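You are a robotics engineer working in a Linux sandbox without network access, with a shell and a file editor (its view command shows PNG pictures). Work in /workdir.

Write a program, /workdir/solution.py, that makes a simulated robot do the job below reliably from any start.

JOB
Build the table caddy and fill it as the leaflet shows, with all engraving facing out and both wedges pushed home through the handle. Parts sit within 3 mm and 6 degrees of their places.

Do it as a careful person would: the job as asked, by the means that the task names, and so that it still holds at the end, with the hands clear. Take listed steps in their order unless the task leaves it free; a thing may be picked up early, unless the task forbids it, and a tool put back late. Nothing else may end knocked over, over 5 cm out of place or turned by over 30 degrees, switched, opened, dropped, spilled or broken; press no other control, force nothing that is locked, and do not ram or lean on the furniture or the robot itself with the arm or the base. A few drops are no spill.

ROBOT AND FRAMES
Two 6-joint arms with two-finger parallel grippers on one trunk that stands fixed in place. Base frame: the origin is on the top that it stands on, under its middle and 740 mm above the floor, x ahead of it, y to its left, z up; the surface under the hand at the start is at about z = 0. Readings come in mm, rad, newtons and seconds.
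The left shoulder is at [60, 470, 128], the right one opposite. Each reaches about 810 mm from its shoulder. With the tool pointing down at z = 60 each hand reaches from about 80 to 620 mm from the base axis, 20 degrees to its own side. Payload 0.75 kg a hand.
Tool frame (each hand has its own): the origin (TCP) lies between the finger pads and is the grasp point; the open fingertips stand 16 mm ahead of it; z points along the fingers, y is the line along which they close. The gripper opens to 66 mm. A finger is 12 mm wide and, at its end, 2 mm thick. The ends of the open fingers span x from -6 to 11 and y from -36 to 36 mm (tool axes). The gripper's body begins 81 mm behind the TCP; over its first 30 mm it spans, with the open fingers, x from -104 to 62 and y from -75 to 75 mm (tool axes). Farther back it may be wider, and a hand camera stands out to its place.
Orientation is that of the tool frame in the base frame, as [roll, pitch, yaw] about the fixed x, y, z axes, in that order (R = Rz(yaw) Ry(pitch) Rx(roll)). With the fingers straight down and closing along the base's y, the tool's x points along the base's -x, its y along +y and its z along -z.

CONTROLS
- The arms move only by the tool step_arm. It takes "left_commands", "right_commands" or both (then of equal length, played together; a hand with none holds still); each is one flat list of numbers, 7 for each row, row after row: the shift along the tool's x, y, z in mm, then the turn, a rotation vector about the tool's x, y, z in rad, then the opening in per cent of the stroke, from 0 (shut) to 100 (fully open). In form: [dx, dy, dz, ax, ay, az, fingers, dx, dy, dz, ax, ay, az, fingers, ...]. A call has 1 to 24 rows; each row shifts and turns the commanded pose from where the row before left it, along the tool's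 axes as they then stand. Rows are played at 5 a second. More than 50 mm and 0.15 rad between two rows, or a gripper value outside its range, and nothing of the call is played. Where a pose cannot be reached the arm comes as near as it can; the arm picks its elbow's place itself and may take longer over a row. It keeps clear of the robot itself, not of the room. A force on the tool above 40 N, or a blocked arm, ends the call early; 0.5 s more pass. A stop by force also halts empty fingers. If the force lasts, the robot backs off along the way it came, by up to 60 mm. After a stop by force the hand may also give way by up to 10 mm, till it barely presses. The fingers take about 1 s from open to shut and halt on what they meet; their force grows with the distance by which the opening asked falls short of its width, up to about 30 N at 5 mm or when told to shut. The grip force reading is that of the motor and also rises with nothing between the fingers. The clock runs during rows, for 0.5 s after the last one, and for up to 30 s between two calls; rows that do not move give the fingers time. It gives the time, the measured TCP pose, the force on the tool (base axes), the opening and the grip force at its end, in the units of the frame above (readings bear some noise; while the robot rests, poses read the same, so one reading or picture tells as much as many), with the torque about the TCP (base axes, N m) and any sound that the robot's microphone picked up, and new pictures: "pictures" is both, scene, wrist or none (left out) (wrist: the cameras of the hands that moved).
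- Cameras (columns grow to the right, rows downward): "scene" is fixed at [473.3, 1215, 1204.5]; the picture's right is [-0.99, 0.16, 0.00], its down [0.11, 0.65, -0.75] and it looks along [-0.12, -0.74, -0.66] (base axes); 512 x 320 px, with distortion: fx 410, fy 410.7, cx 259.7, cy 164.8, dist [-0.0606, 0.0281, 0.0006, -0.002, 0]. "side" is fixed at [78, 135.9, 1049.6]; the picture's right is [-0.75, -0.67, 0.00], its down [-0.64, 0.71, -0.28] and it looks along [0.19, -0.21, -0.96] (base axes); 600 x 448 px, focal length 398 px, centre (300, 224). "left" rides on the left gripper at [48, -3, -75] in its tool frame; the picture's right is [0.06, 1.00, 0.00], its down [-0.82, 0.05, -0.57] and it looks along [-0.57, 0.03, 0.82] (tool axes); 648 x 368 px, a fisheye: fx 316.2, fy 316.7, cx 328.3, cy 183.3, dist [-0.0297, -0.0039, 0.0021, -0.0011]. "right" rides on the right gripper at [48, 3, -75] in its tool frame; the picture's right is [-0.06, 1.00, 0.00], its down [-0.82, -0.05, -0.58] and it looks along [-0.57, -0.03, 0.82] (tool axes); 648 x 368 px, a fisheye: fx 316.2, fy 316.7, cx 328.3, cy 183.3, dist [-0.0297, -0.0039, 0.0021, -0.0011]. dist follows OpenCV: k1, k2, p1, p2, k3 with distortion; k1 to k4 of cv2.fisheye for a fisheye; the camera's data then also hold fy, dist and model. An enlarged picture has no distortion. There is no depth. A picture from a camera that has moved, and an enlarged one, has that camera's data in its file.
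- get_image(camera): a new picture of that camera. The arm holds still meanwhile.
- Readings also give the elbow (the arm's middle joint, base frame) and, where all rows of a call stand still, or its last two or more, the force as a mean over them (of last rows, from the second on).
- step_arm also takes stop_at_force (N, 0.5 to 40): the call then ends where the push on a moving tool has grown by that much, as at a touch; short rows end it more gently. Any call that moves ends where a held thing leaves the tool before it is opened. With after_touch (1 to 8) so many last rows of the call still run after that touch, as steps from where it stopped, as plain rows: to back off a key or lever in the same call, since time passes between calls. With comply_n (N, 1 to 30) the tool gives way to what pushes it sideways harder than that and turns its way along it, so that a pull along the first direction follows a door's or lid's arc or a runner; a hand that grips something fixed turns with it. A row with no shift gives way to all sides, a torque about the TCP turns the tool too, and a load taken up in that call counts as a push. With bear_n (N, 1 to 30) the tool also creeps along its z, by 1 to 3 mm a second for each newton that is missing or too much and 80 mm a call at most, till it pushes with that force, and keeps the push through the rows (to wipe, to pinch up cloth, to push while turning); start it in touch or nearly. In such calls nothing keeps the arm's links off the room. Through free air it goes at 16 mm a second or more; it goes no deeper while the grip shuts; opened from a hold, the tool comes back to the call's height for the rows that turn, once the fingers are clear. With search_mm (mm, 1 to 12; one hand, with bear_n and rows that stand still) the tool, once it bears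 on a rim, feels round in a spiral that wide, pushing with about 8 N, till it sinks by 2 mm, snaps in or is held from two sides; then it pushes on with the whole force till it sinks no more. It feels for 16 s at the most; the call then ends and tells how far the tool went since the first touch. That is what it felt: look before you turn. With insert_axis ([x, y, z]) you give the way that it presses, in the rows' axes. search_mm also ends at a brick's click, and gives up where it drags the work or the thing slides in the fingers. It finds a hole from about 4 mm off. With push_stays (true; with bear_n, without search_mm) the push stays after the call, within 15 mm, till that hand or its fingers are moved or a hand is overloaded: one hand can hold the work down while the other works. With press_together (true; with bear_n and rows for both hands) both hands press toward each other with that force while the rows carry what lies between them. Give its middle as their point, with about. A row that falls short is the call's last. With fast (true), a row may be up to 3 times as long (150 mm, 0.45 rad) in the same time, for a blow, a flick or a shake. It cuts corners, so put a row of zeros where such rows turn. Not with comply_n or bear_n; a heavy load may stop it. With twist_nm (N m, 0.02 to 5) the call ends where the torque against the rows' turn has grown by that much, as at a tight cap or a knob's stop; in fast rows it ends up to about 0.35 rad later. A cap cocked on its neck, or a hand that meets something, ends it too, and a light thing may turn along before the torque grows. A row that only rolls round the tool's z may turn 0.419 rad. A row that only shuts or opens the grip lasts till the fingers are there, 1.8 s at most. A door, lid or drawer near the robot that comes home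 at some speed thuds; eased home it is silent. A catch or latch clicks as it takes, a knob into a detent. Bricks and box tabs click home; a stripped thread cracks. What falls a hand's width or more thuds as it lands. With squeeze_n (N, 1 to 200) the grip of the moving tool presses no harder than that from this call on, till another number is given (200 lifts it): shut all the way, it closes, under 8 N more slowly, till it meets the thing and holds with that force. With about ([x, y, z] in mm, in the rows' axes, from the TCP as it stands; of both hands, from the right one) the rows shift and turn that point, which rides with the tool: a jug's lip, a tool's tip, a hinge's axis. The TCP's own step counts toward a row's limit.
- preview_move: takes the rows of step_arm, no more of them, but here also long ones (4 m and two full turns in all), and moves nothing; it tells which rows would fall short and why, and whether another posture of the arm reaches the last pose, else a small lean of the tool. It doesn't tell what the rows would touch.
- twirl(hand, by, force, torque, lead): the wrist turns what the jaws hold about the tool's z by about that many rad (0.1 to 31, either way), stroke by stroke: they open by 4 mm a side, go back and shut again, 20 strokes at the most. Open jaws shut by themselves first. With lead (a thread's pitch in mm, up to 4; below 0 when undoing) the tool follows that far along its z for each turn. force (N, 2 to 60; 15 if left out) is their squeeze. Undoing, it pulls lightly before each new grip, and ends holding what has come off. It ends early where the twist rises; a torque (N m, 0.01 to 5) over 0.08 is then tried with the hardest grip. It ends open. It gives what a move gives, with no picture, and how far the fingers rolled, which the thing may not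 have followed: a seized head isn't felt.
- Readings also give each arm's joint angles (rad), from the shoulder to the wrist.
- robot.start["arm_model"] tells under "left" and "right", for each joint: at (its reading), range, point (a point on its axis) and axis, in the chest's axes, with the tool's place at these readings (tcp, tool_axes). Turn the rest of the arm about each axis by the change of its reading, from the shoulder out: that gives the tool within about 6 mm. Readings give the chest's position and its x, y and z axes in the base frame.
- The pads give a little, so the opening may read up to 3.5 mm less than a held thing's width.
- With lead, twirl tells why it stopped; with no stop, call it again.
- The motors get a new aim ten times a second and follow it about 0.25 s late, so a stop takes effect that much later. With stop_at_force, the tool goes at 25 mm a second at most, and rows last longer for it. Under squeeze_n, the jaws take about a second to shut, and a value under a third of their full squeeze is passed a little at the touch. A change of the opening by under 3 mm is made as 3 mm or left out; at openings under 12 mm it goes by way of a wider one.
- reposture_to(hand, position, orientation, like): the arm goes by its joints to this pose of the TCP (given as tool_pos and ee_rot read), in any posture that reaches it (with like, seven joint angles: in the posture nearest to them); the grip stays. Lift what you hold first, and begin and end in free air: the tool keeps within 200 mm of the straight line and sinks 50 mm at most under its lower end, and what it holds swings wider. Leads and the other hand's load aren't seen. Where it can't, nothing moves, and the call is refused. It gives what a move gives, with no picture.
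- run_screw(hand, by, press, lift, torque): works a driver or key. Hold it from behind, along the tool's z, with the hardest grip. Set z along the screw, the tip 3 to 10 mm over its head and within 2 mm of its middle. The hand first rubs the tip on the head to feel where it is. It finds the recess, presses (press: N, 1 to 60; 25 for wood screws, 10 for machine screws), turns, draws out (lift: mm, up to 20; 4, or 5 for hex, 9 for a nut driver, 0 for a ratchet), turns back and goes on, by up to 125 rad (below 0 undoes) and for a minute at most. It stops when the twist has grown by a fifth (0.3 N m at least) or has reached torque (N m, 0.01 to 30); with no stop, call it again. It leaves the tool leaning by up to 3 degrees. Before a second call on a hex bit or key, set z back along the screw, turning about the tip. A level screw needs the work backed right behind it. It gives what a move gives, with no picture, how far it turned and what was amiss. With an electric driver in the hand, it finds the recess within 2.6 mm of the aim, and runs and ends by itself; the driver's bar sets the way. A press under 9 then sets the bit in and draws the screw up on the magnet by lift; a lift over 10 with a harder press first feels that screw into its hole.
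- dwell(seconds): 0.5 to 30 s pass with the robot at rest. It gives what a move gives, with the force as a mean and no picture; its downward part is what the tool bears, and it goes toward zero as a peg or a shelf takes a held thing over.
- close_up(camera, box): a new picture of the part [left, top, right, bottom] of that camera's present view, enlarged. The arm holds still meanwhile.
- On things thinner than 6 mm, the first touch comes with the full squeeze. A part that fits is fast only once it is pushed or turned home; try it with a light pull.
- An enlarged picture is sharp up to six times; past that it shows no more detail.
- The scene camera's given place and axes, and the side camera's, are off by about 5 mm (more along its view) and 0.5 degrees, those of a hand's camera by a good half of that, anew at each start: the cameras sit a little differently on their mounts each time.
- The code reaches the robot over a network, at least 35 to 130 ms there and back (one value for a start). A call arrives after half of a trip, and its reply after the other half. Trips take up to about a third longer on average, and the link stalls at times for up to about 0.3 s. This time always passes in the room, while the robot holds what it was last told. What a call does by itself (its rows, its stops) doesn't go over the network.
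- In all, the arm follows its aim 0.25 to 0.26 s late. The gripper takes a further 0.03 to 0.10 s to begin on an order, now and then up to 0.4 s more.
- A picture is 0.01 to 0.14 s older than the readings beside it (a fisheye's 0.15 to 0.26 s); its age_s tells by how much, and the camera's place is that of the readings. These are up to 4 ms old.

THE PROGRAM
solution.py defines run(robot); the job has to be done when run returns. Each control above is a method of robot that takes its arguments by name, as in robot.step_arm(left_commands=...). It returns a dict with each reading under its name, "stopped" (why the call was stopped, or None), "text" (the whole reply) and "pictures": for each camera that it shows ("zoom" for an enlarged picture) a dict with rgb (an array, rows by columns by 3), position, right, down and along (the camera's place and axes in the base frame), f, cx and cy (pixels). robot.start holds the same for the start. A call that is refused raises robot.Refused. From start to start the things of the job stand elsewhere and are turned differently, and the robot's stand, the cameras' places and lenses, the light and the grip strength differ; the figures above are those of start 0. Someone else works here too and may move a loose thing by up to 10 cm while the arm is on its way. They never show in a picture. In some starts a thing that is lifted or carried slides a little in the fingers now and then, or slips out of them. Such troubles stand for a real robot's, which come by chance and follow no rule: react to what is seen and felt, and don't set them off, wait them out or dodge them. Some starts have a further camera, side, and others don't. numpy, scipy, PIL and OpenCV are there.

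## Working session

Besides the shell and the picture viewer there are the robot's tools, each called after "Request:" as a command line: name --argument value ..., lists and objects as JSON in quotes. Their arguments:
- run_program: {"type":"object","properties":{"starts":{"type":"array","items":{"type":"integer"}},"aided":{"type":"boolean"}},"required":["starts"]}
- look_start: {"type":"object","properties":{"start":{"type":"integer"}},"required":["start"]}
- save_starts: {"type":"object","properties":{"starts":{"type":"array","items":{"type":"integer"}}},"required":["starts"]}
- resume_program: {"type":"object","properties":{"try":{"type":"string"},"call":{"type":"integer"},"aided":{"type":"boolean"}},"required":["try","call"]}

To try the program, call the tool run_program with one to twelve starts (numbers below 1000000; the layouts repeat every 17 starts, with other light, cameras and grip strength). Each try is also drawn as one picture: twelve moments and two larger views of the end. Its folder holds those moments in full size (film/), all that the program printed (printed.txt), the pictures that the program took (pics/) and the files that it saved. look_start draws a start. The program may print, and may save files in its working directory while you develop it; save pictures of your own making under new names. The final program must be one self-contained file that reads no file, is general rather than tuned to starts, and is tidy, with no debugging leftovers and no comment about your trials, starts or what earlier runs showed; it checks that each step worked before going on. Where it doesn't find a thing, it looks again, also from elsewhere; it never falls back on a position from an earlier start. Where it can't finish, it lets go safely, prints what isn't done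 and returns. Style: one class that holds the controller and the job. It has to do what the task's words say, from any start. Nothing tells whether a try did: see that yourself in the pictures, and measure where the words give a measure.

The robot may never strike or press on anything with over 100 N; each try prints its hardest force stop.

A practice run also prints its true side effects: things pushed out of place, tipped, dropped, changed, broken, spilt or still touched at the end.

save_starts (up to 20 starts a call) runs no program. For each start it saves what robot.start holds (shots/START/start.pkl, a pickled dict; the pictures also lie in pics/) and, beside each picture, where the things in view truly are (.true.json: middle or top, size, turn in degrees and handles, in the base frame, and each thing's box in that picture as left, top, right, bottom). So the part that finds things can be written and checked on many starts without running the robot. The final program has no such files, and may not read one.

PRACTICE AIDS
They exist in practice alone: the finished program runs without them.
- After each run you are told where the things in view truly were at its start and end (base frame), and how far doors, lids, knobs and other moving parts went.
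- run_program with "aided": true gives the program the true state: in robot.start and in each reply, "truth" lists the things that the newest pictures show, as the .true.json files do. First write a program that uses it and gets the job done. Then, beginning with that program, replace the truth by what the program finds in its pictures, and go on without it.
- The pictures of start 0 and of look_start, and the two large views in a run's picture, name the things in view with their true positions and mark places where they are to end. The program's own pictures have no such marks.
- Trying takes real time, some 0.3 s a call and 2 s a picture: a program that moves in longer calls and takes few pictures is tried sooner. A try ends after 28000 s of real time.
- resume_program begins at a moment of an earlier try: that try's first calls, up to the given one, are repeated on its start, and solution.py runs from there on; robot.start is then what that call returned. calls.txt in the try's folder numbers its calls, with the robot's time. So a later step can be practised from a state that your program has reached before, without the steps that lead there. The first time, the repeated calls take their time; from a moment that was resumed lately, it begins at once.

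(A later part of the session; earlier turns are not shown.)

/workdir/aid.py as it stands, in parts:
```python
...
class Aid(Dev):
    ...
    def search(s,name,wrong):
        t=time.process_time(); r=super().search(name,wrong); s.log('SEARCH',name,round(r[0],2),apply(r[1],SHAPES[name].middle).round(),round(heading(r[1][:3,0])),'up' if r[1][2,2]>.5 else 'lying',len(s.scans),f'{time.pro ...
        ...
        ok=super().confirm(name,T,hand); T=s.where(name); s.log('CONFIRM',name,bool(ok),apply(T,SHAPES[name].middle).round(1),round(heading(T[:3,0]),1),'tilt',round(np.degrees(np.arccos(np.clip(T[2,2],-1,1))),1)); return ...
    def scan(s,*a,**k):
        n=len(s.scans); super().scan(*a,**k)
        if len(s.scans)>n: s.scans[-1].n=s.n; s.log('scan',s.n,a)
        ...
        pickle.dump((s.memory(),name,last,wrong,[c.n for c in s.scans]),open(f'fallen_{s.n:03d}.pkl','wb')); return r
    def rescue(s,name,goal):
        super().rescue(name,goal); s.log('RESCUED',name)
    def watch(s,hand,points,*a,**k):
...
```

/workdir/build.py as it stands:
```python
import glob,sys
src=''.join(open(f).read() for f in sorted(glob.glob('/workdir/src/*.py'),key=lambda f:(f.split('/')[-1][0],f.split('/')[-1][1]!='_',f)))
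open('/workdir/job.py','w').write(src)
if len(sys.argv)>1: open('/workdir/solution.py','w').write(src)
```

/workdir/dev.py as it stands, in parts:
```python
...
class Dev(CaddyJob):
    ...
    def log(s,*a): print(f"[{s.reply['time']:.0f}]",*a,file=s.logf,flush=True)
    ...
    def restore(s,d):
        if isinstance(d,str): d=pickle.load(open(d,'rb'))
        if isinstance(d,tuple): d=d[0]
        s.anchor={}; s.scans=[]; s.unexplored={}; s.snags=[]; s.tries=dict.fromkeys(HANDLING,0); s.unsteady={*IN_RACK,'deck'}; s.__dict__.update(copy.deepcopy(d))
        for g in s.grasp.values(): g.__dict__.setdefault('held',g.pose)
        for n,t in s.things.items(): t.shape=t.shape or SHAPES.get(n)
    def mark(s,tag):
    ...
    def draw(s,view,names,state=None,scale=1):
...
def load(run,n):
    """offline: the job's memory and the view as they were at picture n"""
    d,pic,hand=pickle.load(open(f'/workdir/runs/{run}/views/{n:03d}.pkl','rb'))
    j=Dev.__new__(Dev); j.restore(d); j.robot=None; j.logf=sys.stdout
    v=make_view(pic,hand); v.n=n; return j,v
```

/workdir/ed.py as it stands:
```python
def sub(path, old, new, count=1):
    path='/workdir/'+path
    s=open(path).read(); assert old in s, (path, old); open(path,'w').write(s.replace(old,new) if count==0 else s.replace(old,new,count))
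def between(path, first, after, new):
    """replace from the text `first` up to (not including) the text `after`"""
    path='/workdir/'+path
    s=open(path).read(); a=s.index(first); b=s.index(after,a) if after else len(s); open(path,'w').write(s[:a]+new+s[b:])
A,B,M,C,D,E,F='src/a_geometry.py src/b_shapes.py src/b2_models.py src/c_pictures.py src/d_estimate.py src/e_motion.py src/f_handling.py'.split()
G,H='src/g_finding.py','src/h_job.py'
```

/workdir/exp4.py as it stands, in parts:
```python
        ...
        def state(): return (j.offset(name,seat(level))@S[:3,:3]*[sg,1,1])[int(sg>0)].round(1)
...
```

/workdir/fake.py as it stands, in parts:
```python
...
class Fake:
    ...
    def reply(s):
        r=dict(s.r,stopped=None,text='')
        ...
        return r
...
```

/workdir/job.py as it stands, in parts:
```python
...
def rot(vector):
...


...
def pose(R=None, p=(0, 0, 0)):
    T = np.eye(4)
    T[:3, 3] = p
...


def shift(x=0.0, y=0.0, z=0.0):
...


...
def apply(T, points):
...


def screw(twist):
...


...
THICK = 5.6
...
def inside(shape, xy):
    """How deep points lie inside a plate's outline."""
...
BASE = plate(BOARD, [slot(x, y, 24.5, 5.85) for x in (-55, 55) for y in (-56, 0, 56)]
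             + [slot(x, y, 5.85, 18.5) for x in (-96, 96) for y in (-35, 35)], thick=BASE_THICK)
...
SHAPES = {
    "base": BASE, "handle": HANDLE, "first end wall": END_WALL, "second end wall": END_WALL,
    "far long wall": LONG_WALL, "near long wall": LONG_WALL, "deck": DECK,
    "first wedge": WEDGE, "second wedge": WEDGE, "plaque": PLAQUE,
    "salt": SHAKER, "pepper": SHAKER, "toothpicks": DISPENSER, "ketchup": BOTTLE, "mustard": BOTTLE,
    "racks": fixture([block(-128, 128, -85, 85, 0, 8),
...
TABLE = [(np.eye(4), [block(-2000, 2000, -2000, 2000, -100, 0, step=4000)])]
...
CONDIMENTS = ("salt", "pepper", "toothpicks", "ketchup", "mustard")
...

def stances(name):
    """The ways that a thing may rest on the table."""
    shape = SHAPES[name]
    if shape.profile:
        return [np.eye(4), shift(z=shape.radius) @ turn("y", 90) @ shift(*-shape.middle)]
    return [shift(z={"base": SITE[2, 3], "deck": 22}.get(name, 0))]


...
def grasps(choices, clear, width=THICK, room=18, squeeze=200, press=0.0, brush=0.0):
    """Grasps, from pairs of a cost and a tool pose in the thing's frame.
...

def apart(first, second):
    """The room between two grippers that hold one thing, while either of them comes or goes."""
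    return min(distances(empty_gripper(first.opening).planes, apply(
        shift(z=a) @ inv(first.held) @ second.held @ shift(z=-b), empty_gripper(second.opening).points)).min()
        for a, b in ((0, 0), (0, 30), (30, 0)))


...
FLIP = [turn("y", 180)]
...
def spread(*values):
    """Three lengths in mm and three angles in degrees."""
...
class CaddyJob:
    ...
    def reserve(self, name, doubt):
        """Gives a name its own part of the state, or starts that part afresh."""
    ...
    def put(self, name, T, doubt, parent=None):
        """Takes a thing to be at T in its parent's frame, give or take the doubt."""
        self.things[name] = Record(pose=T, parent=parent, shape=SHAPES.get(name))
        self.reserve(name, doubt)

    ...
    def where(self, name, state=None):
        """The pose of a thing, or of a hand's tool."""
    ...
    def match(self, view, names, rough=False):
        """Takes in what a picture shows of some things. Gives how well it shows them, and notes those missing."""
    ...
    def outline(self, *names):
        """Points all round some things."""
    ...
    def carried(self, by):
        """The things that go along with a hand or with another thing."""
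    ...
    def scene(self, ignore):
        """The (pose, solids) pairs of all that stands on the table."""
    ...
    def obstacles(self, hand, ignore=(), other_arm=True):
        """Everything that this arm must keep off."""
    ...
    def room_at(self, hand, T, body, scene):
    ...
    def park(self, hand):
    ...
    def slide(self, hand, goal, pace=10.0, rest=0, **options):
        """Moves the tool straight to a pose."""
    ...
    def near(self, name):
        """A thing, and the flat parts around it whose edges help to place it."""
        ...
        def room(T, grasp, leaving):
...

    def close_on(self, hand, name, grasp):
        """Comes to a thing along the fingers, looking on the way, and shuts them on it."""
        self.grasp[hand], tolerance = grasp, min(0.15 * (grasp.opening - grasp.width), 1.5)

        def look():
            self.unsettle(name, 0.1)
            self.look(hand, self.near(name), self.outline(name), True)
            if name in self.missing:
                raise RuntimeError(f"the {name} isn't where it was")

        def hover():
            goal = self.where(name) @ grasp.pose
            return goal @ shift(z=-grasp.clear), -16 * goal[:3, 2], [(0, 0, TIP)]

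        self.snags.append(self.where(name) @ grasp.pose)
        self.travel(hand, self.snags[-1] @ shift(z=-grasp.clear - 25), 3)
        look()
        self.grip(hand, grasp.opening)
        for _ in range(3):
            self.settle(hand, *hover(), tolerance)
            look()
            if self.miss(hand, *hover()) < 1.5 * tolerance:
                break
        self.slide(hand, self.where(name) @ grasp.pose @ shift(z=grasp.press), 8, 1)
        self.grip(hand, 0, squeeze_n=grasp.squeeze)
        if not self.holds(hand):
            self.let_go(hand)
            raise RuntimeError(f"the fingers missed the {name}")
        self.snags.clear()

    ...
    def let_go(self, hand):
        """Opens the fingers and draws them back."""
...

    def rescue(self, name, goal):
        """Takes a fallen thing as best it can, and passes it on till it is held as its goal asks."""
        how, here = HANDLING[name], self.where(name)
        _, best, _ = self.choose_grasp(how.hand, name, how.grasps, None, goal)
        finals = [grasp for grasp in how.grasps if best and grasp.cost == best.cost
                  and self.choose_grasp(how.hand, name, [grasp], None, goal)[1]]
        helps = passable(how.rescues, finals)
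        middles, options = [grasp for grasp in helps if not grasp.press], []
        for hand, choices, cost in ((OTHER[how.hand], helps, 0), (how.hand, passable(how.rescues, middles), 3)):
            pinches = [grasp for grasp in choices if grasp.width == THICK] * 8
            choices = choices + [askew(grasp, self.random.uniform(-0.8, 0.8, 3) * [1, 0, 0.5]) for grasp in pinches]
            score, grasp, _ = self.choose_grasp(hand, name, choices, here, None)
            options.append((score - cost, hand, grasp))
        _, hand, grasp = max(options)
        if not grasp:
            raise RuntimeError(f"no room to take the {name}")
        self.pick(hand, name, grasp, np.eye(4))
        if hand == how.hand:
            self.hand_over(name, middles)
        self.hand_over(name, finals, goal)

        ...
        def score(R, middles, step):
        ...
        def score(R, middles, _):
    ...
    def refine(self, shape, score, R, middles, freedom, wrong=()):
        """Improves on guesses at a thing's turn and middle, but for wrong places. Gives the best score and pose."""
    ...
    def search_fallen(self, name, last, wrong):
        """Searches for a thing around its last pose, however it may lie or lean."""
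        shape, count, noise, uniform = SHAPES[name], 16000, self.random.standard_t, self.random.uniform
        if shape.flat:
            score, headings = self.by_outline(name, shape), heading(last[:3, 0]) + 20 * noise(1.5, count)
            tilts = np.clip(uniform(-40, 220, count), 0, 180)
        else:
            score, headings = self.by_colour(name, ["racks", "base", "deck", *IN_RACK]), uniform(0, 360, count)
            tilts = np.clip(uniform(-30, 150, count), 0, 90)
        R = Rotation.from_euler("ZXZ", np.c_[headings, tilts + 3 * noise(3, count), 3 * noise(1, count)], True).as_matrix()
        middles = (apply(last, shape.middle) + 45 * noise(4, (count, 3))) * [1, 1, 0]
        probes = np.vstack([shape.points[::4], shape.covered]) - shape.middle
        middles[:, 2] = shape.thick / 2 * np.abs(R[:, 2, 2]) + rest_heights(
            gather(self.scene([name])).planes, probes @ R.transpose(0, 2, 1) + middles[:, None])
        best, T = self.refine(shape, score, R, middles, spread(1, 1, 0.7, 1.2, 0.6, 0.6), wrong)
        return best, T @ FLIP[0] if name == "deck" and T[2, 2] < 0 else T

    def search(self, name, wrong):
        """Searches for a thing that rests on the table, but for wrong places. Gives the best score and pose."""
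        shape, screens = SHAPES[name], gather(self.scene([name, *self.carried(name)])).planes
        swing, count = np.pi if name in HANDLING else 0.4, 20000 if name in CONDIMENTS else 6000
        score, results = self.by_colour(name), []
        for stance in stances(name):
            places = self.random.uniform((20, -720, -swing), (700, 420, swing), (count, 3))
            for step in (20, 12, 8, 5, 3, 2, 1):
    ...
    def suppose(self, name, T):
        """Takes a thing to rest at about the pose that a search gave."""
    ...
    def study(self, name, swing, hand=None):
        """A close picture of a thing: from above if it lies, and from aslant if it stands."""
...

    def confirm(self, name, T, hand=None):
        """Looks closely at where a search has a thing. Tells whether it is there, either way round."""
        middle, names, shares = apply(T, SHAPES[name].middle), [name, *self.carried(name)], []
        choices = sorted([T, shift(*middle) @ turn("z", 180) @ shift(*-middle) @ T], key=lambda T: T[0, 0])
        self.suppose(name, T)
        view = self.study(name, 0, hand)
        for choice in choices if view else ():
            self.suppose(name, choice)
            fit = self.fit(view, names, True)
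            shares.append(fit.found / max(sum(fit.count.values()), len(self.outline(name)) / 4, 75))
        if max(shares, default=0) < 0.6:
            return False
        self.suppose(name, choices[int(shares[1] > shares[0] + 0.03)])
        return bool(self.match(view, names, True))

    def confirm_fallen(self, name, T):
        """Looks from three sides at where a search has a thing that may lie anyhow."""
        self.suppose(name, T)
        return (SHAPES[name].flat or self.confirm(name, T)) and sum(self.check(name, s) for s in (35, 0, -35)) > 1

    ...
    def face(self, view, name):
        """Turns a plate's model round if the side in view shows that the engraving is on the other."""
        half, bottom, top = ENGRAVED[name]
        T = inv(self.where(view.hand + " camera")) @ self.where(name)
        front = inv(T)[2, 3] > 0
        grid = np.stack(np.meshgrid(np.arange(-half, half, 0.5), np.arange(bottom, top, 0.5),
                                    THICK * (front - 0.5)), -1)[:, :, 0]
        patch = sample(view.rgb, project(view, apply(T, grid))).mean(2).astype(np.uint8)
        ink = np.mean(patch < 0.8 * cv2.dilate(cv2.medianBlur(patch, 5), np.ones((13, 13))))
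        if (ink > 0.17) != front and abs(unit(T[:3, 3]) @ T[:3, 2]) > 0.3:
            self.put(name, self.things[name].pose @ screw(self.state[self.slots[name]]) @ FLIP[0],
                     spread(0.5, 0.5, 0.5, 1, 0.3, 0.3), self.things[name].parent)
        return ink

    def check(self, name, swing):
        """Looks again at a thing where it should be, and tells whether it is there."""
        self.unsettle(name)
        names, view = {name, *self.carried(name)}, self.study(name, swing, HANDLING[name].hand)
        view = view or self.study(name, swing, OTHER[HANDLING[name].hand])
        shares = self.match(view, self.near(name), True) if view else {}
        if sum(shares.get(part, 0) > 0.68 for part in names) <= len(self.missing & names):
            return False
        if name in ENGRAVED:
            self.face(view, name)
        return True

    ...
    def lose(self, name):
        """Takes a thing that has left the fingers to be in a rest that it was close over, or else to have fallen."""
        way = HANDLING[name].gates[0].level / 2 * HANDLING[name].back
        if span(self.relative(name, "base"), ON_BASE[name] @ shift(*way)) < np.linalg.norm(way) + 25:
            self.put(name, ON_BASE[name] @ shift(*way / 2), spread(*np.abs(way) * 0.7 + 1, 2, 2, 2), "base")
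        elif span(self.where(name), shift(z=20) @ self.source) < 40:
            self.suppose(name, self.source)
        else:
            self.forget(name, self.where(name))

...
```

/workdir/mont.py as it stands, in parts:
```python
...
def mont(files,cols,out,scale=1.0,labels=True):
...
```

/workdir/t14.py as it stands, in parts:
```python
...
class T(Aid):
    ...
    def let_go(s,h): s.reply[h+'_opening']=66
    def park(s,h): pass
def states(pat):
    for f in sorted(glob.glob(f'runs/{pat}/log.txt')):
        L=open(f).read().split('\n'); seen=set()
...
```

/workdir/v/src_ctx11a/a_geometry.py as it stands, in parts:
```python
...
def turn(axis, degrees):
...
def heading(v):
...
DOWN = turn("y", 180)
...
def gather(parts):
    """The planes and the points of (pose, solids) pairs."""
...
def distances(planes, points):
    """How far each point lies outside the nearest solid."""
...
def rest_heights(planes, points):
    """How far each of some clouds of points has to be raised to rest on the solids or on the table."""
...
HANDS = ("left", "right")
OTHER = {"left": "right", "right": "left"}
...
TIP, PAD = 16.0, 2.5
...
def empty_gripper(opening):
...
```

View /workdir/v/a.png

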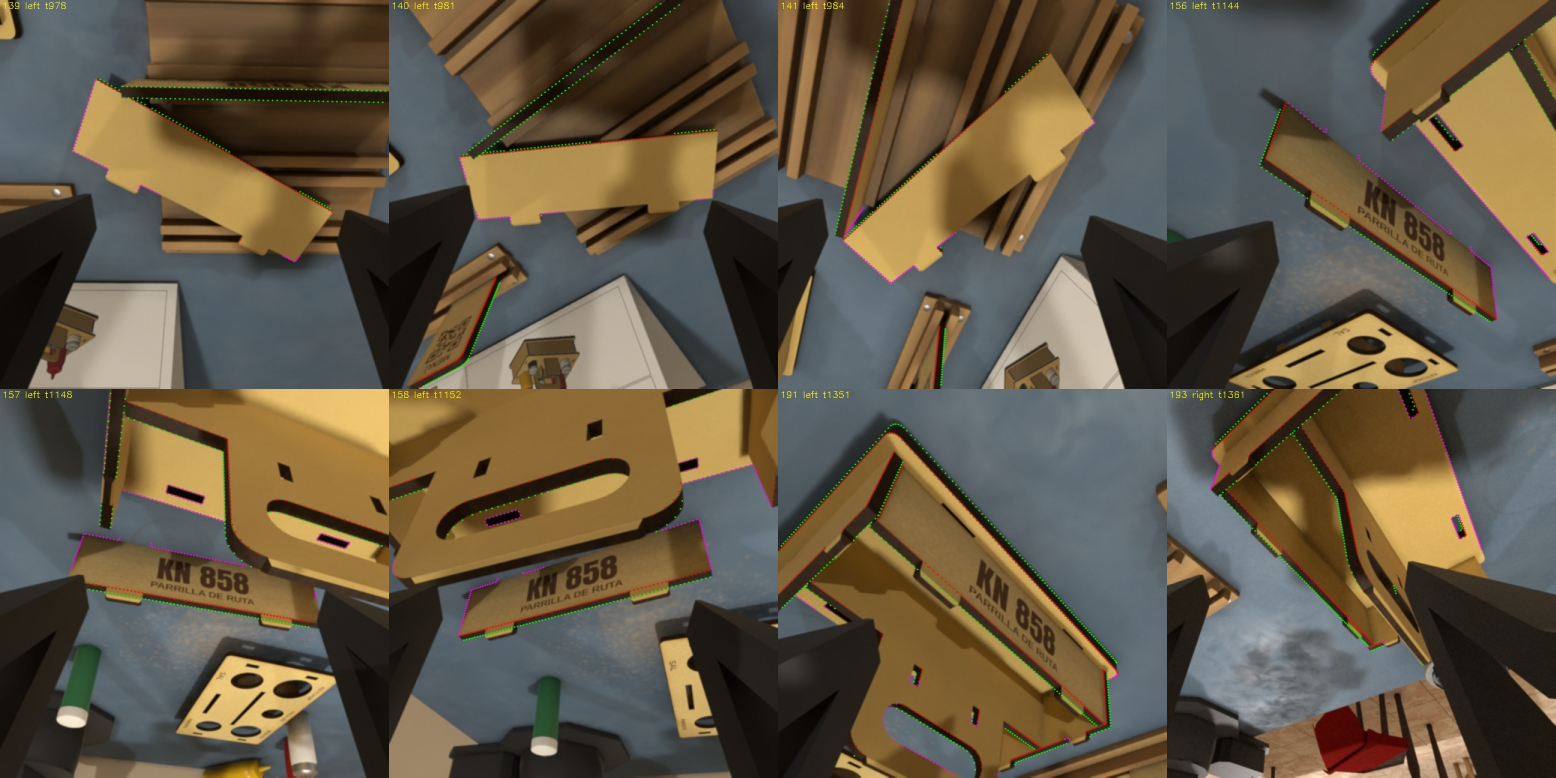

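```bash
cd /workdir && cat src/b_shapes.py; sed -n '/def match/,/def outline/p' src/d_estimate.py
```

```text
# ---------------------------------------------------------------- the things

THICK = 5.6
BASE_THICK, BASE_TOP = 10.2, 10.5
WALL = 50.0


def arc(x, y, radius, start, end, count=7):
    angles = np.linspace(start, end, count) * DEG
    return list(zip(x + radius * np.cos(angles), y + radius * np.sin(angles)))


def slot(x, y, width, height):
    return [(x + sx * width / 2, y + sy * height / 2) for sx, sy in ((-1, -1), (1, -1), (1, 1), (-1, 1))]


def hole(x, y, diameter):
    return arc(x, y, diameter / 2, 0, 350, 36)


def tab(x, width, y, length):
    side = np.sign(length) * width / 2
    return [(x + side, y), (x + side, y + length), (x - side, y + length), (x - side, y)]


def mirrored(half):
    return half + [(-x, y) for x, y in half[::-1]]


def plate(outline, holes=(), boxes=None, sharp=(-999, 999), thick=THICK):
    """A flat part in its x-y plane. Its edges are bevelled, and so left out, beyond `sharp` in y."""
    loops = [np.array(outline, float)] + [np.array(h, float)[::-1] for h in holes]
    low, high = loops[0].min(0), loops[0].max(0)
    mask = np.zeros(((high - low + 16) * 2).astype(int)[::-1], np.uint8)
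    cv2.fillPoly(mask, [np.round((loop - low + 8) * 32).astype(np.int32) for loop in loops], 1, shift=4)
    depth = (cv2.distanceTransform(mask, cv2.DIST_L2, 3) - cv2.distanceTransform(1 - mask, cv2.DIST_L2, 3)) / 2
    points, normals = [], []
    for loop in loops:
        for a, b in zip(loop, np.roll(loop, -1, 0)):
            length = np.linalg.norm(b - a)
            count = max(1, int(length / 2.5)) if length > 1.2 else 0
            for p in a + (np.arange(count)[:, None] + 0.5) / max(count, 1) * (b - a):
                if sharp[0] < p[1] < sharp[1]:
                    points.append((*p, 0))
                    normals.append(((b - a)[1] / length, (a - b)[0] / length, 0))
    boxes = boxes or [(low[0], high[0], low[1], high[1])]
    shape = Record(flat=True, profile=None, points=np.array(points), normals=np.array(normals), depth=depth, low=low,
                   high=high, thick=thick, middle=np.r_[(low + high) / 2, 0],
                   solids=[block(*b, -thick / 2, thick / 2, step=6.0) for b in boxes])
    grid = lattice(*np.linspace(low - 7, high + 7, 10).T, [0])
    shape.covered, shape.beside = (grid[side * inside(shape, grid[:, :2]) > 2.5] for side in (1, -1))
    return shape


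def inside(shape, xy):
    """How deep points lie inside a plate's outline."""
    index = np.clip(np.round((xy - shape.low + 8) * 2).astype(int), 0, np.array(shape.depth.shape[::-1]) - 1)
    return shape.depth[index[..., 1], index[..., 0]]


def plate_cuts(shape, eye, points, margin):
    """Which sight lines meet a plate before their point, and which meet it behind."""
    rays = points - eye
    limits = np.array([np.r_[shape.low - 2, -shape.thick / 2], np.r_[shape.high + 2, shape.thick / 2]])
    cuts = (limits[:, None] - eye) / np.where(np.abs(rays) < 1e-9, 1e-9, rays)
    enter, leave = np.maximum(cuts.min(0).max(1), 0), cuts.max(0).min(1)
    where = np.linspace(enter, leave, 6)
    met = (enter < leave) & (inside(shape, eye[:2] + where[..., None] * rays[:, :2]) > -margin)
    return (met & (where < 0.998)).any(0), (met & (where >= 0.998)).any(0)


FACE_ON_RIM, FACE_ON_GROUND, RIM_ON_GROUND, BODY, CAP = range(5)


def plate_edges(shape, eye):
    """The edges that the eye sees: points, tangents, outward directions and kinds."""
    P, N = shape.points, shape.normals
    tangents = np.cross((0, 0, 1), N)
    up = np.array([0, 0, np.copysign(1, eye[2])])
    face, back = P + up * shape.thick / 2, P - up * shape.thick / 2
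    rim = ((eye - P) * N).sum(1) > 0
    if abs(eye[2]) < 0.1 * np.linalg.norm(eye - shape.middle):
        probe = P[:, None, :2] + unit(eye - P)[:, None, :2] * np.arange(3, 150, 6)[:, None]
        rim &= (inside(shape, probe) < 0).all(1) & ((unit(eye - P) * N).sum(1) > 0.3)
        outward = np.repeat([up, -up], rim.sum(), 0)
        return (np.vstack([face[rim], back[rim]]), np.vstack([tangents[rim]] * 2), outward,
                np.full(len(outward), RIM_ON_GROUND))
    share = (face[:, 2] - eye[2]) / (back[:, 2] - eye[2])
    clear = rim & (inside(shape, eye[:2] + share[:, None] * (back - eye)[:, :2]) < -0.8)
    return (np.vstack([face, back[clear]]), np.vstack([tangents, tangents[clear]]), np.vstack([N, N[clear]]),
            np.r_[np.where(clear, FACE_ON_RIM, FACE_ON_GROUND), np.full(clear.sum(), RIM_ON_GROUND)])


BOARD = [p for k, (x, y) in enumerate(((101, 61), (-101, 61), (-101, -61), (101, -61)))
         for p in arc(x, y, 5, 90 * k, 90 * k + 90)]
BASE = plate(BOARD, [slot(x, y, 24.5, 5.85) for x in (-55, 55) for y in (-56, 0, 56)]
             + [slot(x, y, 5.85, 18.5) for x in (-96, 96) for y in (-35, 35)], thick=BASE_THICK)
DECK = plate(BOARD, [slot(x, y, 6.1, 14.6) for x in (-96, 96) for y in (-35, 35)]
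             + [slot(0, 0, 100.7, 6.25), slot(0, -47, 56.5, 6.7), hole(0, 37, 29)]
             + [hole(x, y, d) for x in (-66, 66) for y, d in ((-28, 36.3), (28.5, 44.3))])
HANDLE = plate(mirrored(tab(55, 24, 0, -8) + [(92.45, 0), (92.45, WALL), (49.9, WALL)] + arc(35.9, 109, 14, 0, 90)
                        + [(35.9, 125)]),
               [arc(24.5, 95.8, 11.5, -90, 90, 9) + arc(-24.5, 95.8, 11.5, 90, 270, 9)]
               + [slot(x, 61.6, 6.1, 13.6) for x in (-24, 24)],
               [(-92.45, 92.45, -8, WALL), (-50, 50, WALL, 125)], (-5.5, 122.5))
LONG_WALL = plate(mirrored(tab(55, 24, 0, -8) + [(92.45, 0), (92.45, WALL)]), sharp=(-5.5, 999))
END_WALL = plate(mirrored(tab(35, 18, 0, -8) + [(58.9, 0), (58.9, WALL)] + tab(35, 14, WALL, 6)),
                 sharp=(-5.5, 53.5))
PLAQUE = plate(mirrored([(27.5, 0)] + arc(22.5, 107, 5, 0, 90)), sharp=(2.5, 999))
SHEET = plate(slot(0, 0, 420, 282), thick=1.0)
ON_LEAFLET = shift(-48.2, 0, 132.5) @ turn("z", -90) @ turn("x", 70)
WEDGE = plate([(-16, 0), (20, 0), (20, 11.5), (0, 13), (0, 32), (-16, 32)], boxes=[(-16, 0, 0, 32), (0, 20, 0, 13)])


    def match(self, view, names, rough=False):
        """Takes in what a picture shows of some things. Gives how well it shows them, and notes those missing."""
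        names = [name for name in dict.fromkeys(names) if name in self.things]
        fit = self.fit(view, names, rough)
        for name in sorted(fit.share, key=lambda name: (self.things[name].parent not in (None, *HANDS), -fit.count[name])):
            if fit.share.get(name, 1) < 0.78 and fit.count[name] > 25:
                before = self.cov.copy()
                self.unsettle(name)
                again = self.fit(view, names, True)
                if again.share.get(name, 0) > max(fit.share[name] + 0.12, 0.6) and again.found > fit.found:
                    fit, rough = again, True
                else:
                    self.cov = before
        self.missing = {name for name, share in fit.share.items() if share < 0.45 and fit.count[name] > 60}
        while min(fit.share.values(), default=1) < 0.55:
            names.remove(min(fit.share, key=fit.share.get))
            fit = self.fit(view, names, rough)
        self.state, self.cov, self.missing = fit.state, fit.cov, self.missing - set(fit.share)
        return fit.share

    def outline(self, *names):
```

```bash
cd /workdir && python3 - <<'EOF'
from ed import *
sub(D,"self.things[name] = Record(pose=T, parent=parent, shape=SHAPES.get(name))","self.things[name] = Record(pose=T, parent=parent, shape=SHAPES.get(name), lead=0.03)")
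between(G,"    def confirm(self, name, T, hand=None):","    def confirm_fallen(",'''    def orient(self, view, name):
        """Turns a loose thing's model half round once the pictures favour that. Gives the share that this one shows."""
        thing, kept, shares = self.things[name], (self.state.copy(), self.cov.copy()), []
        for turned_round in (False, True):
            if turned_round:
                self.suppose(name, half_turned(thing.shape, self.where(name)))
            fit = self.fit(view, [name, *self.carried(name)], True)
            shares.append(fit.found / max(sum(fit.count.values()), len(self.outline(name)) / 4, 75))
        thing.lead += shares[0] - shares[1]
        if thing.lead > 0:
            self.things[name], (self.state, self.cov) = thing, kept
        return max(shares)

    def confirm(self, name, T, hand=None):
        """Looks closely at where a search has a thing. Tells whether it is there, either way round."""
        self.suppose(name, half_turned(BASE, T) if name == "base" and T[0, 0] > 0 else T)
        view = self.study(name, 0, hand)
        return bool(view and self.orient(view, name) > 0.6 and self.match(view, [name, *self.carried(name)], True))

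''')
sub(G,'''        shares = self.match(view, self.near(name), True) if view else {}
''','''        if view and name in self.unsteady and self.things[name].parent is None:
            self.orient(view, name)
        shares = self.match(view, self.near(name), True) if view else {}
''')
sub(G,'''            self.put(name, self.things[name].pose @ screw(self.state[self.slots[name]]) @ FLIP[0],
                     spread(0.5, 0.5, 0.5, 1, 0.3, 0.3), self.things[name].parent)
''','''            self.things[name].pose = self.things[name].pose @ screw(self.state[self.slots[name]]) @ FLIP[0]
            self.reserve(name, spread(0.5, 0.5, 0.5, 1, 0.3, 0.3))
''')
sub(M,"def stances(name):",'''def half_turned(shape, T):
    """A pose half a turn round: a plate's in its own plane, and anything else's about the vertical."""
    pivot, axis = (shape.covered.mean(0), T[:3, 2]) if shape.flat else (shape.middle, Z)
    return shift(*apply(T, pivot)) @ pose(rot(np.pi * axis) @ T[:3, :3]) @ shift(*-pivot)


def stances(name):''')
sub('dev.py',"        for n,t in s.things.items(): t.shape=t.shape or SHAPES.get(n)","        for n,t in s.things.items(): t.shape=t.shape or SHAPES.get(n); t.__dict__.setdefault('lead',0.03)")
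sub('aid.py',"    def scan(s,*a,**k):",'''    def orient(s,view,name):
        t=s.things[name]; a=t.lead; r=super().orient(view,name); s.log('ORIENT',name,view.n,round(r,2),'diff',round(t.lead-a,3),'kept' if s.things[name] is t else 'TURNED'); return r
    def scan(s,*a,**k):''')
EOF
python3 build.py; cat > t19.py <<'EOF'
# offline: the half-turn test on all checks of fallen plates
from aid import *
import glob,re
for f in sorted(glob.glob(f'runs/{sys.argv[1]}/log.txt')):
    run=f.split('/')[1]; on=None; line=''; count=0
    for l in open(f):
        m=re.match(r'\[\d+\] fit (\d+)',l)
        if m: n=int(m[1])
        m=re.search(r'NOTE DROP (.*?) \d',l)
        if m:
            if line: print(line)
            on=m[1]; line=f'{run} {on}:'; count=0
        if 'SEIZED' in l: on=None
        if on and on not in CONDIMENTS and f'CHECK {on}' in l and ('True' in l or on=='deck') and count<4:
            j,v=load(run,n); j.logf=open('/dev/null','w'); t=j.things[on]
            if t.parent: continue
            t.lead=0.0; r=j.orient(v,on); line+=f'  {n}: {r:.2f} {t.lead:+.2f}'; count+=1
    print(line)
EOF
python3 t19.py '047*' | grep -v "salt\|pepper\|tooth\|ketch\|mustard"
```

```text
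047_start69 handle:  44: 0.96 +0.77  45: 0.85 +0.57  46: 0.94 +0.72
047_start69 first end wall:  78: 0.71 +0.02  79: 0.87 +0.06  80: 0.89 +0.02
047_start69 second end wall:  108: 0.98 +0.13  109: 0.99 +0.16  110: 1.00 +0.15
047_start69 near long wall:  147: 1.00 +0.16  148: 0.82 +0.11  149: 0.73 +0.06
047_start69 far long wall:  195: 0.99 +0.08  196: 1.00 +0.12  197: 0.95 +0.16
047_start69 deck:  271: 0.76 -0.33  272: 0.78 -0.30  273: 0.86 -0.26  282: 0.00 +0.00
047_start71 handle:  44: 0.87 +0.67  45: 0.90 +0.70  46: 0.89 +0.73
047_start71 first end wall:  102: 1.00 +0.16  103: 1.00 +0.15  104: 0.90 +0.09  106: 1.00 +0.16
047_start71 second end wall:  134: 0.99 +0.14  135: 0.80 +0.10  136: 0.78 +0.11
047_start71 near long wall:  165: 0.31 +0.07  166: 0.28 +0.01  167: 0.29 +0.03
047_start71 far long wall:  210: 0.97 +0.07  211: 1.00 +0.15  212: 1.00 +0.16
047_start71 deck:  246: 0.85 +0.35  247: 0.84 +0.38  248: 0.86 +0.37
047_start71 second wedge:  284: 0.24 -0.04  285: 0.32 +0.15  286: 0.32 +0.21
047_start71 first wedge:  335: 0.71 +0.32  336: 0.80 +0.31  337: 0.65 +0.21
047_start71 plaque:  596: 0.87 +0.06  597: 0.68 +0.68  598: 0.65 +0.65
047_start74 handle:  54: 0.83 +0.68  55: 0.85 +0.67  56: 0.84 +0.66
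047_start74 first end wall:  86: 0.99 +0.13  87: 0.97 +0.08  88: 0.96 -0.01
047_start74 second end wall:  112: 0.96 +0.11  113: 0.82 -0.03  114: 0.98 +0.09
047_start74 near long wall:  142: 1.00 +0.16  143: 0.78 +0.06  144: 0.90 +0.09
047_start74 far long wall:  193: 0.55 +0.09  194: 0.56 -0.28  195: 0.56 -0.01  197: 0.56 +0.00
047_start74 deck:  218: 0.93 +0.38  219: 0.88 +0.35  220: 0.90 +0.35
047_start74 second wedge:  255: 0.60 +0.25  256: 0.67 +0.29  257: 0.86 +0.36  259: 0.61 +0.25
047_start74 first wedge:  278: 0.17 +0.04  283: 0.17 +0.09  284: 0.19 +0.13  285: 0.17 +0.12
047_start76 handle:  46: 0.86 +0.72  47: 0.87 +0.64  48: 0.84 +0.69
047_start76 first end wall:  84: 0.86 +0.10  85: 0.95 +0.13  86: 0.90 +0.09
047_start76 second end wall:  135: 0.99 +0.15  136: 1.00 +0.18  137: 0.98 +0.14
047_start76 far long wall:  213: 0.27 +0.00  214: 0.27 +0.00  216: 0.27 +0.00  218: 0.24 -0.01
047_start76 deck:  235: 0.79 +0.30  236: 0.93 +0.38  237: 0.94 +0.40
047_start76 second wedge:  479: 0.59 +0.32  480: 0.57 +0.33  481: 0.48 +0.28
047_start76 first wedge:  507: 0.27 +0.19  508: 0.29 +0.21  509: 0.29 +0.27
047_start76 plaque:  2458: 1.00 -0.04  2459: 1.00 -0.05  2460: 1.00 -0.04  2462: 1.00 -0.04
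047_start79 handle:  43: 0.76 +0.69  44: 0.85 +0.78  45: 0.87 +0.76
047_start79 first end wall:  81: 0.89 +0.19  82: 0.84 +0.12  83: 0.91 +0.12  85: 0.87 +0.16
047_start79 second end wall:  103: 0.97 +0.11  104: 0.94 +0.10  105: 0.94 +0.09
047_start79 near long wall:  135: 1.00 +0.16  136: 0.75 +0.07  137: 0.81 +0.07
047_start79 far long wall:  177: 1.00 +0.16  178: 0.77 +0.17  179: 0.95 +0.18
047_start79 deck:  230: 0.92 +0.39  231: 0.88 +0.35  232: 0.97 +0.38
047_start79 second wedge:  286: 0.11 -0.03  300: 0.39 +0.27  301: 0.45 +0.25  302: 0.64 +0.36
047_start79 first wedge:  322: 0.76 +0.39  323: 0.80 +0.48  324: 0.77 +0.43
047_start79 plaque:  674: 0.94 +0.04  675: 0.73 +0.73  676: 0.77 +0.77
047_start81 handle:  45: 0.79 +0.63  46: 0.84 +0.65  47: 0.82 +0.65
047_start81 first end wall:  77: 1.00 +0.12  78: 0.98 +0.09  79: 0.97 +0.00
047_start81 second end wall:  105: 0.99 +0.15  106: 0.96 +0.15  107: 0.96 +0.06
047_start81 near long wall:  139: 0.73 +0.03  140: 0.71 +0.06  141: 0.71 +0.06
047_start81 far long wall:  202: 0.90 +0.25  203: 0.88 +0.22  204: 0.72 +0.19
047_start81 deck:
```

```bash
cd /workdir && cat > t20.py <<'EOF'
from aid import *
from mont import mont
ims=[]
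for run,name,ns in [('047_start81','near long wall',(156,157,158)),('047_start71','plaque',(596,597)),('047_start74','far long wall',(193,194,195)),('047_start76','plaque',(2458,))]:
    for n in ns:
        j,v=load(run,n); j.logf=open('/dev/null','w'); out=[]
        for k in range(2):
            if k: j.suppose(name,half_turned(SHAPES[name],j.where(name)))
            f=j.fit(v,[name],True); out.append((round(float(f.share.get(name,0)),2),int(f.found),f.count.get(name)))
            if n in (597,194,2458,157): ims.append(j.draw(v,[name],f.state))
        print(run,n,out)
mont(ims,4,'v/a.png',0.6)
EOF
python3 t20.py
```

```text
047_start81 156 [(0.86, 238, 268), (1.0, 248, 248)]
047_start81 157 [(0.79, 155, 197), (1.0, 172, 172)]
047_start81 158 [(0.81, 172, 212), (0.99, 188, 189)]
047_start71 596 [(0.94, 118, 135), (0.9, 85, 105)]
047_start71 597 [(0.97, 51, 52), (0.0, 0, None)]
047_start74 193 [(0.89, 41, 46), (0.95, 34, 36)]
047_start74 194 [(0.65, 21, 49), (0.97, 42, 44)]
047_start74 195 [(0.87, 41, 46), (0.88, 42, 47)]
047_start76 2458 [(0.96, 107, 112), (1.0, 112, 112)]
```

View /workdir/v/a.png

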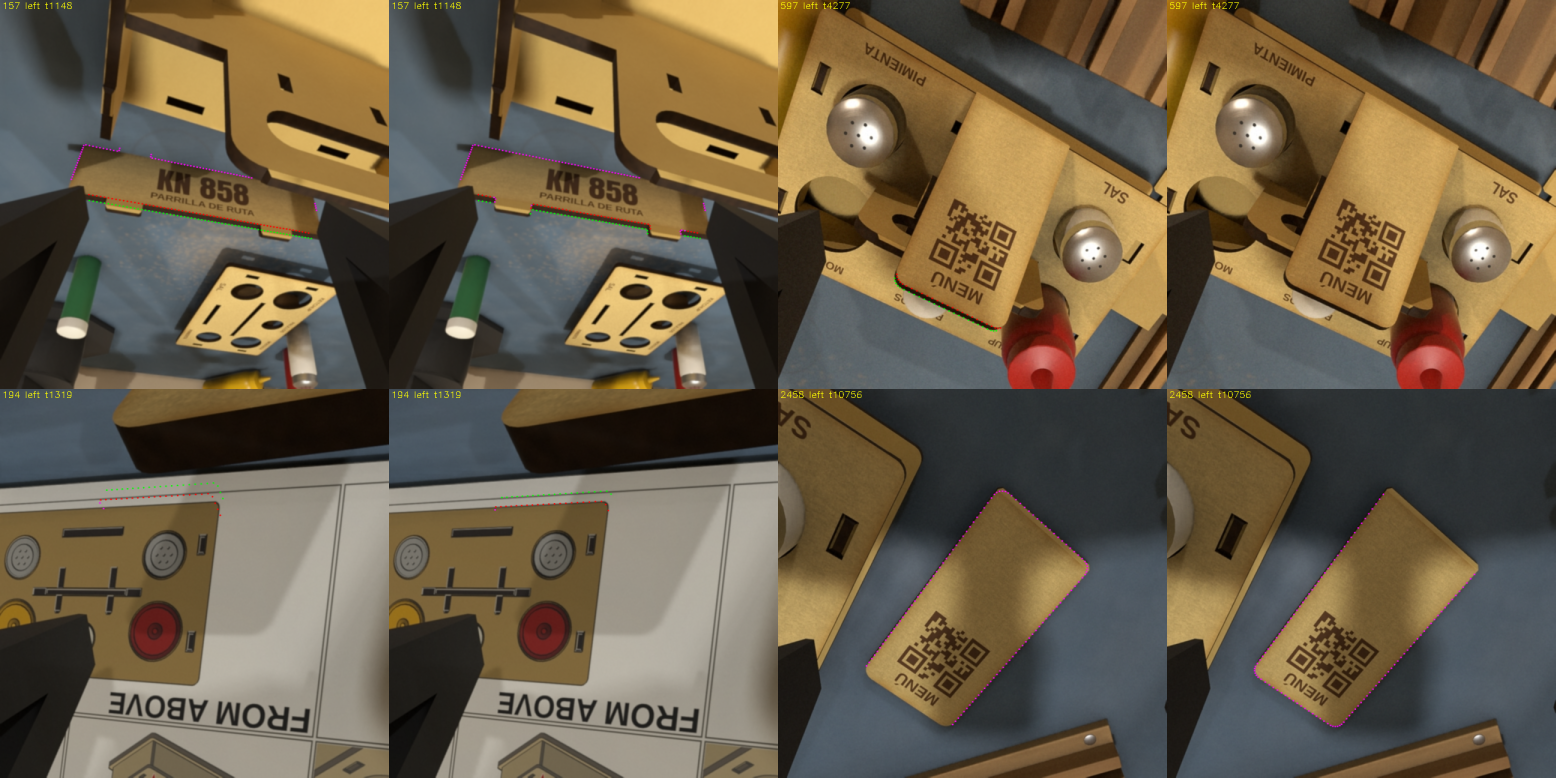

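```bash
cd /workdir && sed -n '/^def distances/,/^def rest_heights/p' src/a_geometry.py; python3 - <<'EOF'
from ed import *
sub(M,"def apart(first, second):",'''def presses(shape, T, random):
    """Some ways to press the fingertips on a thing that lies or leans at T."""
    choices = []
    for spin, lean in zip(random.uniform(0, 360, 300), random.normal(0, 25, 300)):
        if shape.flat:
            spot = random.choice(shape.covered)
            top = shift(*spot) @ turn("x", 180 * (T[2, 2] < 0)) @ turn("z", spin) @ shift(z=THICK / 2)
            cost = np.linalg.norm(spot - shape.covered.mean(0)) / 6 - min(inside(shape, spot[:2]), 7)
        else:
            top = (shift(*0.8 * shape.middle) @ turn("z", heading(T[2, :3])) @ turn("y", 90)
                   @ turn("z", 180 * (spin > 180)) @ shift(z=0.87 * shape.radius))
            cost = 0
        choices.append((cost + abs(lean) / 15, top @ turn("y", lean) @ DOWN @ shift(z=-TIP)))
    return grasps(sorted(choices, key=lambda choice: choice[0]), 8, (4 if shape.flat else shape.radius) - 10, 10)


def apart(first, second):''')
sub(F,'''    def close_on(self, hand, name, grasp):
        """Comes to a thing along the fingers, looking on the way, and shuts them on it."""
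''','''    def approach(self, hand, name, grasp):
        """Comes to a thing along the fingers, looking on the way."""
''')
sub(F,'''        self.slide(hand, self.where(name) @ grasp.pose @ shift(z=grasp.press), 8, 1)
''','''        self.slide(hand, self.where(name) @ grasp.pose @ shift(z=grasp.press), 8, 1)

    def close_on(self, hand, name, grasp):
        self.approach(hand, name, grasp)
''')
sub(F,'''    def rescue(self, name, goal):''','''    def ways_out(self, name):
        """Shifts along the table that leave a thing more room, without running it into others. The best are first."""
        planes, points, ways = gather(self.scene([name])).planes, self.outline(name) + 3 * Z, []
        points = points[self.random.choice(len(points), 120)]
        for bearing in range(0, 360, 5):
            moves = np.arange(0, 124, 4)[:, None] * turn("z", bearing)[:3, 0]
            rooms = distances(planes, (moves[:, None] + points).reshape(-1, 3)).reshape(len(moves), -1)
            ends, sunk = points.mean(0) + moves, np.mean(rooms < 0, axis=1)
            gains = (np.minimum(rooms.min(1), 40) + np.minimum(distances(planes, ends + 100 * Z), 110) / 2
                     - 150 * np.cumsum(np.maximum(sunk - sunk[0], 0)) - np.linalg.norm(moves, axis=1) / 8
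                     - np.abs(ends[:, :2] - np.clip(ends[:, :2], (130, -520), (520, 330))).sum(1))
            ways += zip(gains[8::4], itertools.repeat(bearing), moves[8::4])
        return [move for *_, move in sorted(ways, key=lambda way: -way[0])[:80]]

    def drag(self, name):
        """Presses the fingertips on a fallen thing, and draws it to where it has more room."""
        here, scenes = self.where(name), {hand: self.obstacles(hand, [name], False) for hand in HANDS}

        def free(hand, press, moves):
            return all(self.room_at(hand, shift(*move) @ here @ press.pose, empty_gripper(press.opening),
                                    scenes[hand]) > 2.5 for move in moves)

        choices = [(hand, press) for press in presses(SHAPES[name], here, self.random) for hand in HANDS
                   if (here @ press.pose)[2, 2] < -0.5 and free(hand, press, np.outer([0, -35], (here @ press.pose)[:3, 2]))]
        for move, (hand, press) in itertools.product(self.ways_out(name), choices[:60]):
            if free(hand, press, np.outer([1, 0.5, 0.75, 0.25], move)):
                self.park(OTHER[hand])
                self.approach(hand, name, press)
                start = self.aim[hand]
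                self.suppose(name, shift(*move) @ self.where(name))
                self.play(hand, [shift(*move * max(share, 0)) @ start for share in np.linspace(-0.2, 1, 22)], 1, bear_n=4)
                return self.let_go(hand)

    def rescue(self, name, goal):''')
sub(F,'''        if not grasp:
            raise RuntimeError(f"no room to take the {name}")''','''        if not grasp:
            self.drag(name)
            raise RuntimeError(f"no room to take the {name}")''')
sub(H,"< np.linalg.norm(way) + 25:","< np.linalg.norm(way) + 40:")
between(G,"        probes = np.vstack([shape.points[::4], shape.covered]) - shape.middle","        return best, T @ FLIP",'''        probes = np.vstack([shape.points[::4], shape.covered]) - shape.middle
        planes = gather(TABLE + self.scene([name])).planes
        middles[:, 2] = shape.thick / 2 * np.abs(R[:, 2, 2]) + rest_heights(
            planes, probes @ R.transpose(0, 2, 1) + middles[:, None])

        def unless_sunk(R, middles, step):
            scores = score(R, middles, step)
            for k in np.argsort(-scores)[:500 * shape.flat]:
                scores[k] += min(distances(planes, middles[k] + probes[::2] @ R[k].T).min() + 3 + step / 2, 0) / 10
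            return scores

        best, T = self.refine(shape, unless_sunk, R, middles, spread(1, 1, 0.7, 1.2, 0.6, 0.6), wrong)
''')
sub('aid.py',"    def rescue(s,name,goal):\n        super().rescue",'''    def drag(s,name):
        a=apply(s.where(name),SHAPES[name].middle); t=time.process_time(); super().drag(name); s.log('DRAG',name,a.round(),'->',apply(s.where(name),SHAPES[name].middle).round(),f'{time.process_time()-t:.1f}s')
    def play(s,hand,aims,rest=0,**o):
        super().play(hand,aims,rest,**o)
        if 'bear_n' in o: s.log('   bore',hand,(s.read[hand]-s.aim[hand])[:3,3].round(1),'F',s.reply[hand+'_wrist_force'],'tip',apply(s.where(hand),[PAD,0,TIP]).round(1))
    def approach(s,hand,name,g):
        s.log('approach',hand,name,apply(s.where(name)@g.pose,[PAD,0,TIP]).round(),'z',(s.where(name)@g.pose)[:3,2],'y',(s.where(name)@g.pose)[:3,1]); super().approach(hand,name,g)
    def rescue(s,name,goal):
        super().rescue''')
EOF
sed -n '/^def rest_heights/,/^$/p' src/a_geometry.py; python3 build.py; cat t9.py
```

```text
def distances(planes, points):
    """How far each point lies outside the nearest solid."""
    flat = planes.reshape(-1, 4).astype(np.float32)
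    heights = flat[:, :3] @ points.T.astype(np.float32) + flat[:, 3:]
    return heights.reshape(len(planes), 10, len(points)).max(1).min(0)


def first_cuts(planes, eye, points, margin):
    """The share of the way from the eye to each point that is free of solids."""
    start = (planes[..., :3] @ eye + planes[..., 3] - margin)[..., None]
    end = planes[..., :3] @ points.T + planes[..., 3:] - margin
    near = ~((start > 0) & (end > 0)).any(1).all(1)
    start, end = start[near], end[near]
    where = start / np.where(np.abs(start - end) < 1e-9, 1e-9, start - end)
    enter = np.where(start > end, where, 0).max(1)
    leave = np.where(start < end, where, 1).min(1)
    return np.where(enter < leave, enter, 1).min(0, initial=1)


def blocked(planes, eye, points, margin):
    return first_cuts(planes, eye, points, margin) < 1


def rest_heights(planes, points):
def rest_heights(planes, points):
    """How far each of some clouds of points has to be raised to rest on the solids or on the table."""
    eye = np.r_[np.median(points[:, 0, :2], axis=0), 1e5]
    steps = np.arange(-250, 251, 5.0)
    heights = np.array([1 - first_cuts(planes, eye, lattice([eye[0] + step], eye[1] + steps, [0]), 0)
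                        for step in steps]) * eye[2]
    index = np.clip((points[..., :2] - eye[:2] + 252.5) // 5, 0, 100).astype(int)
    return (heights[index[..., 0], index[..., 1]] - points[..., 2]).max(1)

# t9.py RUN FALLEN_N [repeats] : offline fallen search on a run's scans
from t4 import *
run,n=sys.argv[1],int(sys.argv[2])
mem,name,last,wrong,ns=pickle.load(open(f'runs/{run}/fallen_{n:03d}.pkl','rb'))
S=[rescan(run,k) for k in ns[-8:]]; j=S[-1][0]; j.scans=[s[2] for s in S]
for k in range(int(sys.argv[3]) if len(sys.argv)>3 else 3):
    t=time.process_time(); sc,T=j.search_fallen(name,last,[]); print(name,round(sc,2),apply(T,SHAPES[name].middle).round(1),T[:3,2],T[:3,0],f'{time.process_time()-t:.1f}s')
ims=[]
for jj,v,s in S[:6]:
    jj.put(name,T,np.zeros(6)); ims.append(jj.draw(v,[name]))
mont(ims,3 if len(ims)>4 else 2,'v/a.png',1)
```

```bash
cd /workdir && ls runs/047_start74/fallen_1[89]* ; python3 t9.py 047_start74 192 4; python3 - <<'EOF'
from ed import *
sub('t14.py',"    def park(s,h): pass",'''    def park(s,h): pass
    def approach(s,hand,name,g): s.log('PRESS',hand,name,apply(s.where(name)@g.pose,[PAD,0,TIP]).round(),'z',(s.where(name)@g.pose)[:3,2],'y',(s.where(name)@g.pose)[:3,1])
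    def play(s,*a,**k): pass''')
EOF
python3 t14.py '04[2-7]*' | grep "==\|DRAG\|PRESS\|Error\|File" | cut -c1-170
```

```text
runs/047_start74/fallen_192.pkl
far long wall 0.23 [602.2 -44.3  -0.1] [ 0.01  0.07 -1.  ] [1.   0.02 0.01] 3.5s
far long wall 0.1 [199.  180.1  21.9] [ 0.15 -0.16 -0.98] [ 0.99 -0.05  0.16] 3.4s
far long wall 0.18 [323.5 184.   56.6] [-0.11  0.11  0.99] [-0.1  -0.99  0.1 ] 3.4s
far long wall 0.1 [428.7 -27.6  30.6] [-0.3   0.05 -0.95] [-0.12  0.99  0.09] 3.4s
== runs/042_start44/mark_trouble253.pkl first end wall [230. 136.  34.] [-0.79 -0.1   0.61]
== runs/042_start45/mark_trouble542.pkl near long wall [382. 281.  22.] [-0.05  0.04 -1.  ]
== runs/042_start46/mark_trouble139.pkl handle [519. 107.  53.] [ 0.72  0.04 -0.69]
== runs/042_start49/mark_trouble386.pkl second end wall [226. 186.  -3.] [-0.18 -0.11 -0.98]
[827] DRAG second end wall [226. 186.  -3.] -> [226. 186.  -3.] 1.6s
== runs/043_start34/mark_trouble700.pkl salt [311. 125.  17.] [-0.93  0.38 -0.  ]
== runs/043_start34/mark_trouble836.pkl pepper [ 636. -306.   17.] [0.99 0.1  0.  ]
== runs/043_start34/mark_trouble1229.pkl mustard [307. -70.  21.] [-1.    0.02  0.  ]
== runs/044_start43/mark_trouble693.pkl second wedge [397.  72.  -0.] [-0.05 -0.22  0.97]
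[1255] DRAG second wedge [397.  72.  -0.] -> [397.  72.  -0.] 1.6s
== runs/044_start43/mark_trouble1450.pkl pepper [29. 62. 17.] [-0.8  0.6  0. ]
[2715] DRAG pepper [29. 62. 17.] -> [29. 62. 17.] 1.8s
== runs/044_start43/mark_trouble1988.pkl ketchup [ 263. -277.   21.] [-0.36 -0.93  0.  ]
== runs/047_start71/mark_trouble342.pkl first end wall [362.  31.  16.] [-0.4   0.01  0.92]
[673] PRESS left first end wall [365.  53.  20.] z [ 0.22  0.   -0.98] y [0.08 1.   0.02]
[673] DRAG first end wall [362.  31.  16.] -> [362. -81.  16.] 2.2s
== runs/047_start71/mark_trouble1978.pkl mustard [91. 47. 21.] [0.08 0.99 0.09]
[4140] DRAG mustard [91. 47. 21.] -> [91. 47. 21.] 1.3s
== runs/047_start74/mark_trouble646.pkl far long wall [599. -41.  13.] [ 0.08 -0.07  0.99]
[1336] DRAG far long wall [599. -41.  13.] -> [599. -41.  13.] 0.9s
== runs/047_start74/mark_trouble872.pkl second wedge [351.  63.   2.] [ 0.    0.02 -1.  ]
[1802] PRESS left second wedge [354.  70.   5.] z [-0.18  0.01 -0.98] y [-0.08  1.    0.02]
[1802] DRAG second wedge [351.  63.   2.] -> [407. 119.   2.] 1.7s
== runs/047_start74/mark_trouble948.pkl first wedge [437.  75.   1.] [ 0.03 -0.1   0.99]
[1955] DRAG first wedge [437.  75.   1.] -> [437.  75.   1.] 1.3s
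== runs/047_start76/mark_trouble723.pkl far long wall [598. -45.  31.] [ 0.18  0.07 -0.98]
[1496] DRAG far long wall [598. -45.  31.] -> [598. -45.  31.] 1.1s
== runs/047_start76/mark_trouble2222.pkl toothpicks [ 457. -222.   11.] [ 0.93  0.36 -0.04]
[4210] DRAG toothpicks [ 457. -222.   11.] -> [ 457. -222.   11.] 0.9s
== runs/047_start76/mark_trouble6586.pkl plaque [341.  38.   2.] [-0.  0. -1.]
[10765] PRESS left plaque [342.  30.   4.] z [-0.02 -0.02 -1.  ] y [-0.82  0.58  0.  ]
[10765] DRAG plaque [341.  38.   2.] -> [333.  69.   2.] 1.6s
== runs/047_start79/mark_trouble264.pkl first end wall [382.  58.  26.] [ 0.19 -0.   -0.98]
[552] PRESS left first end wall [370.  48.  26.] z [ 0.27  0.01 -0.96] y [-0.14  0.99 -0.03]
[552] DRAG first end wall [382.  58.  26.] -> [386.  11.  26.] 1.6s
== runs/047_start79/mark_trouble864.pkl second wedge [395.   7.  25.] [-1.    0.01 -0.02]
```

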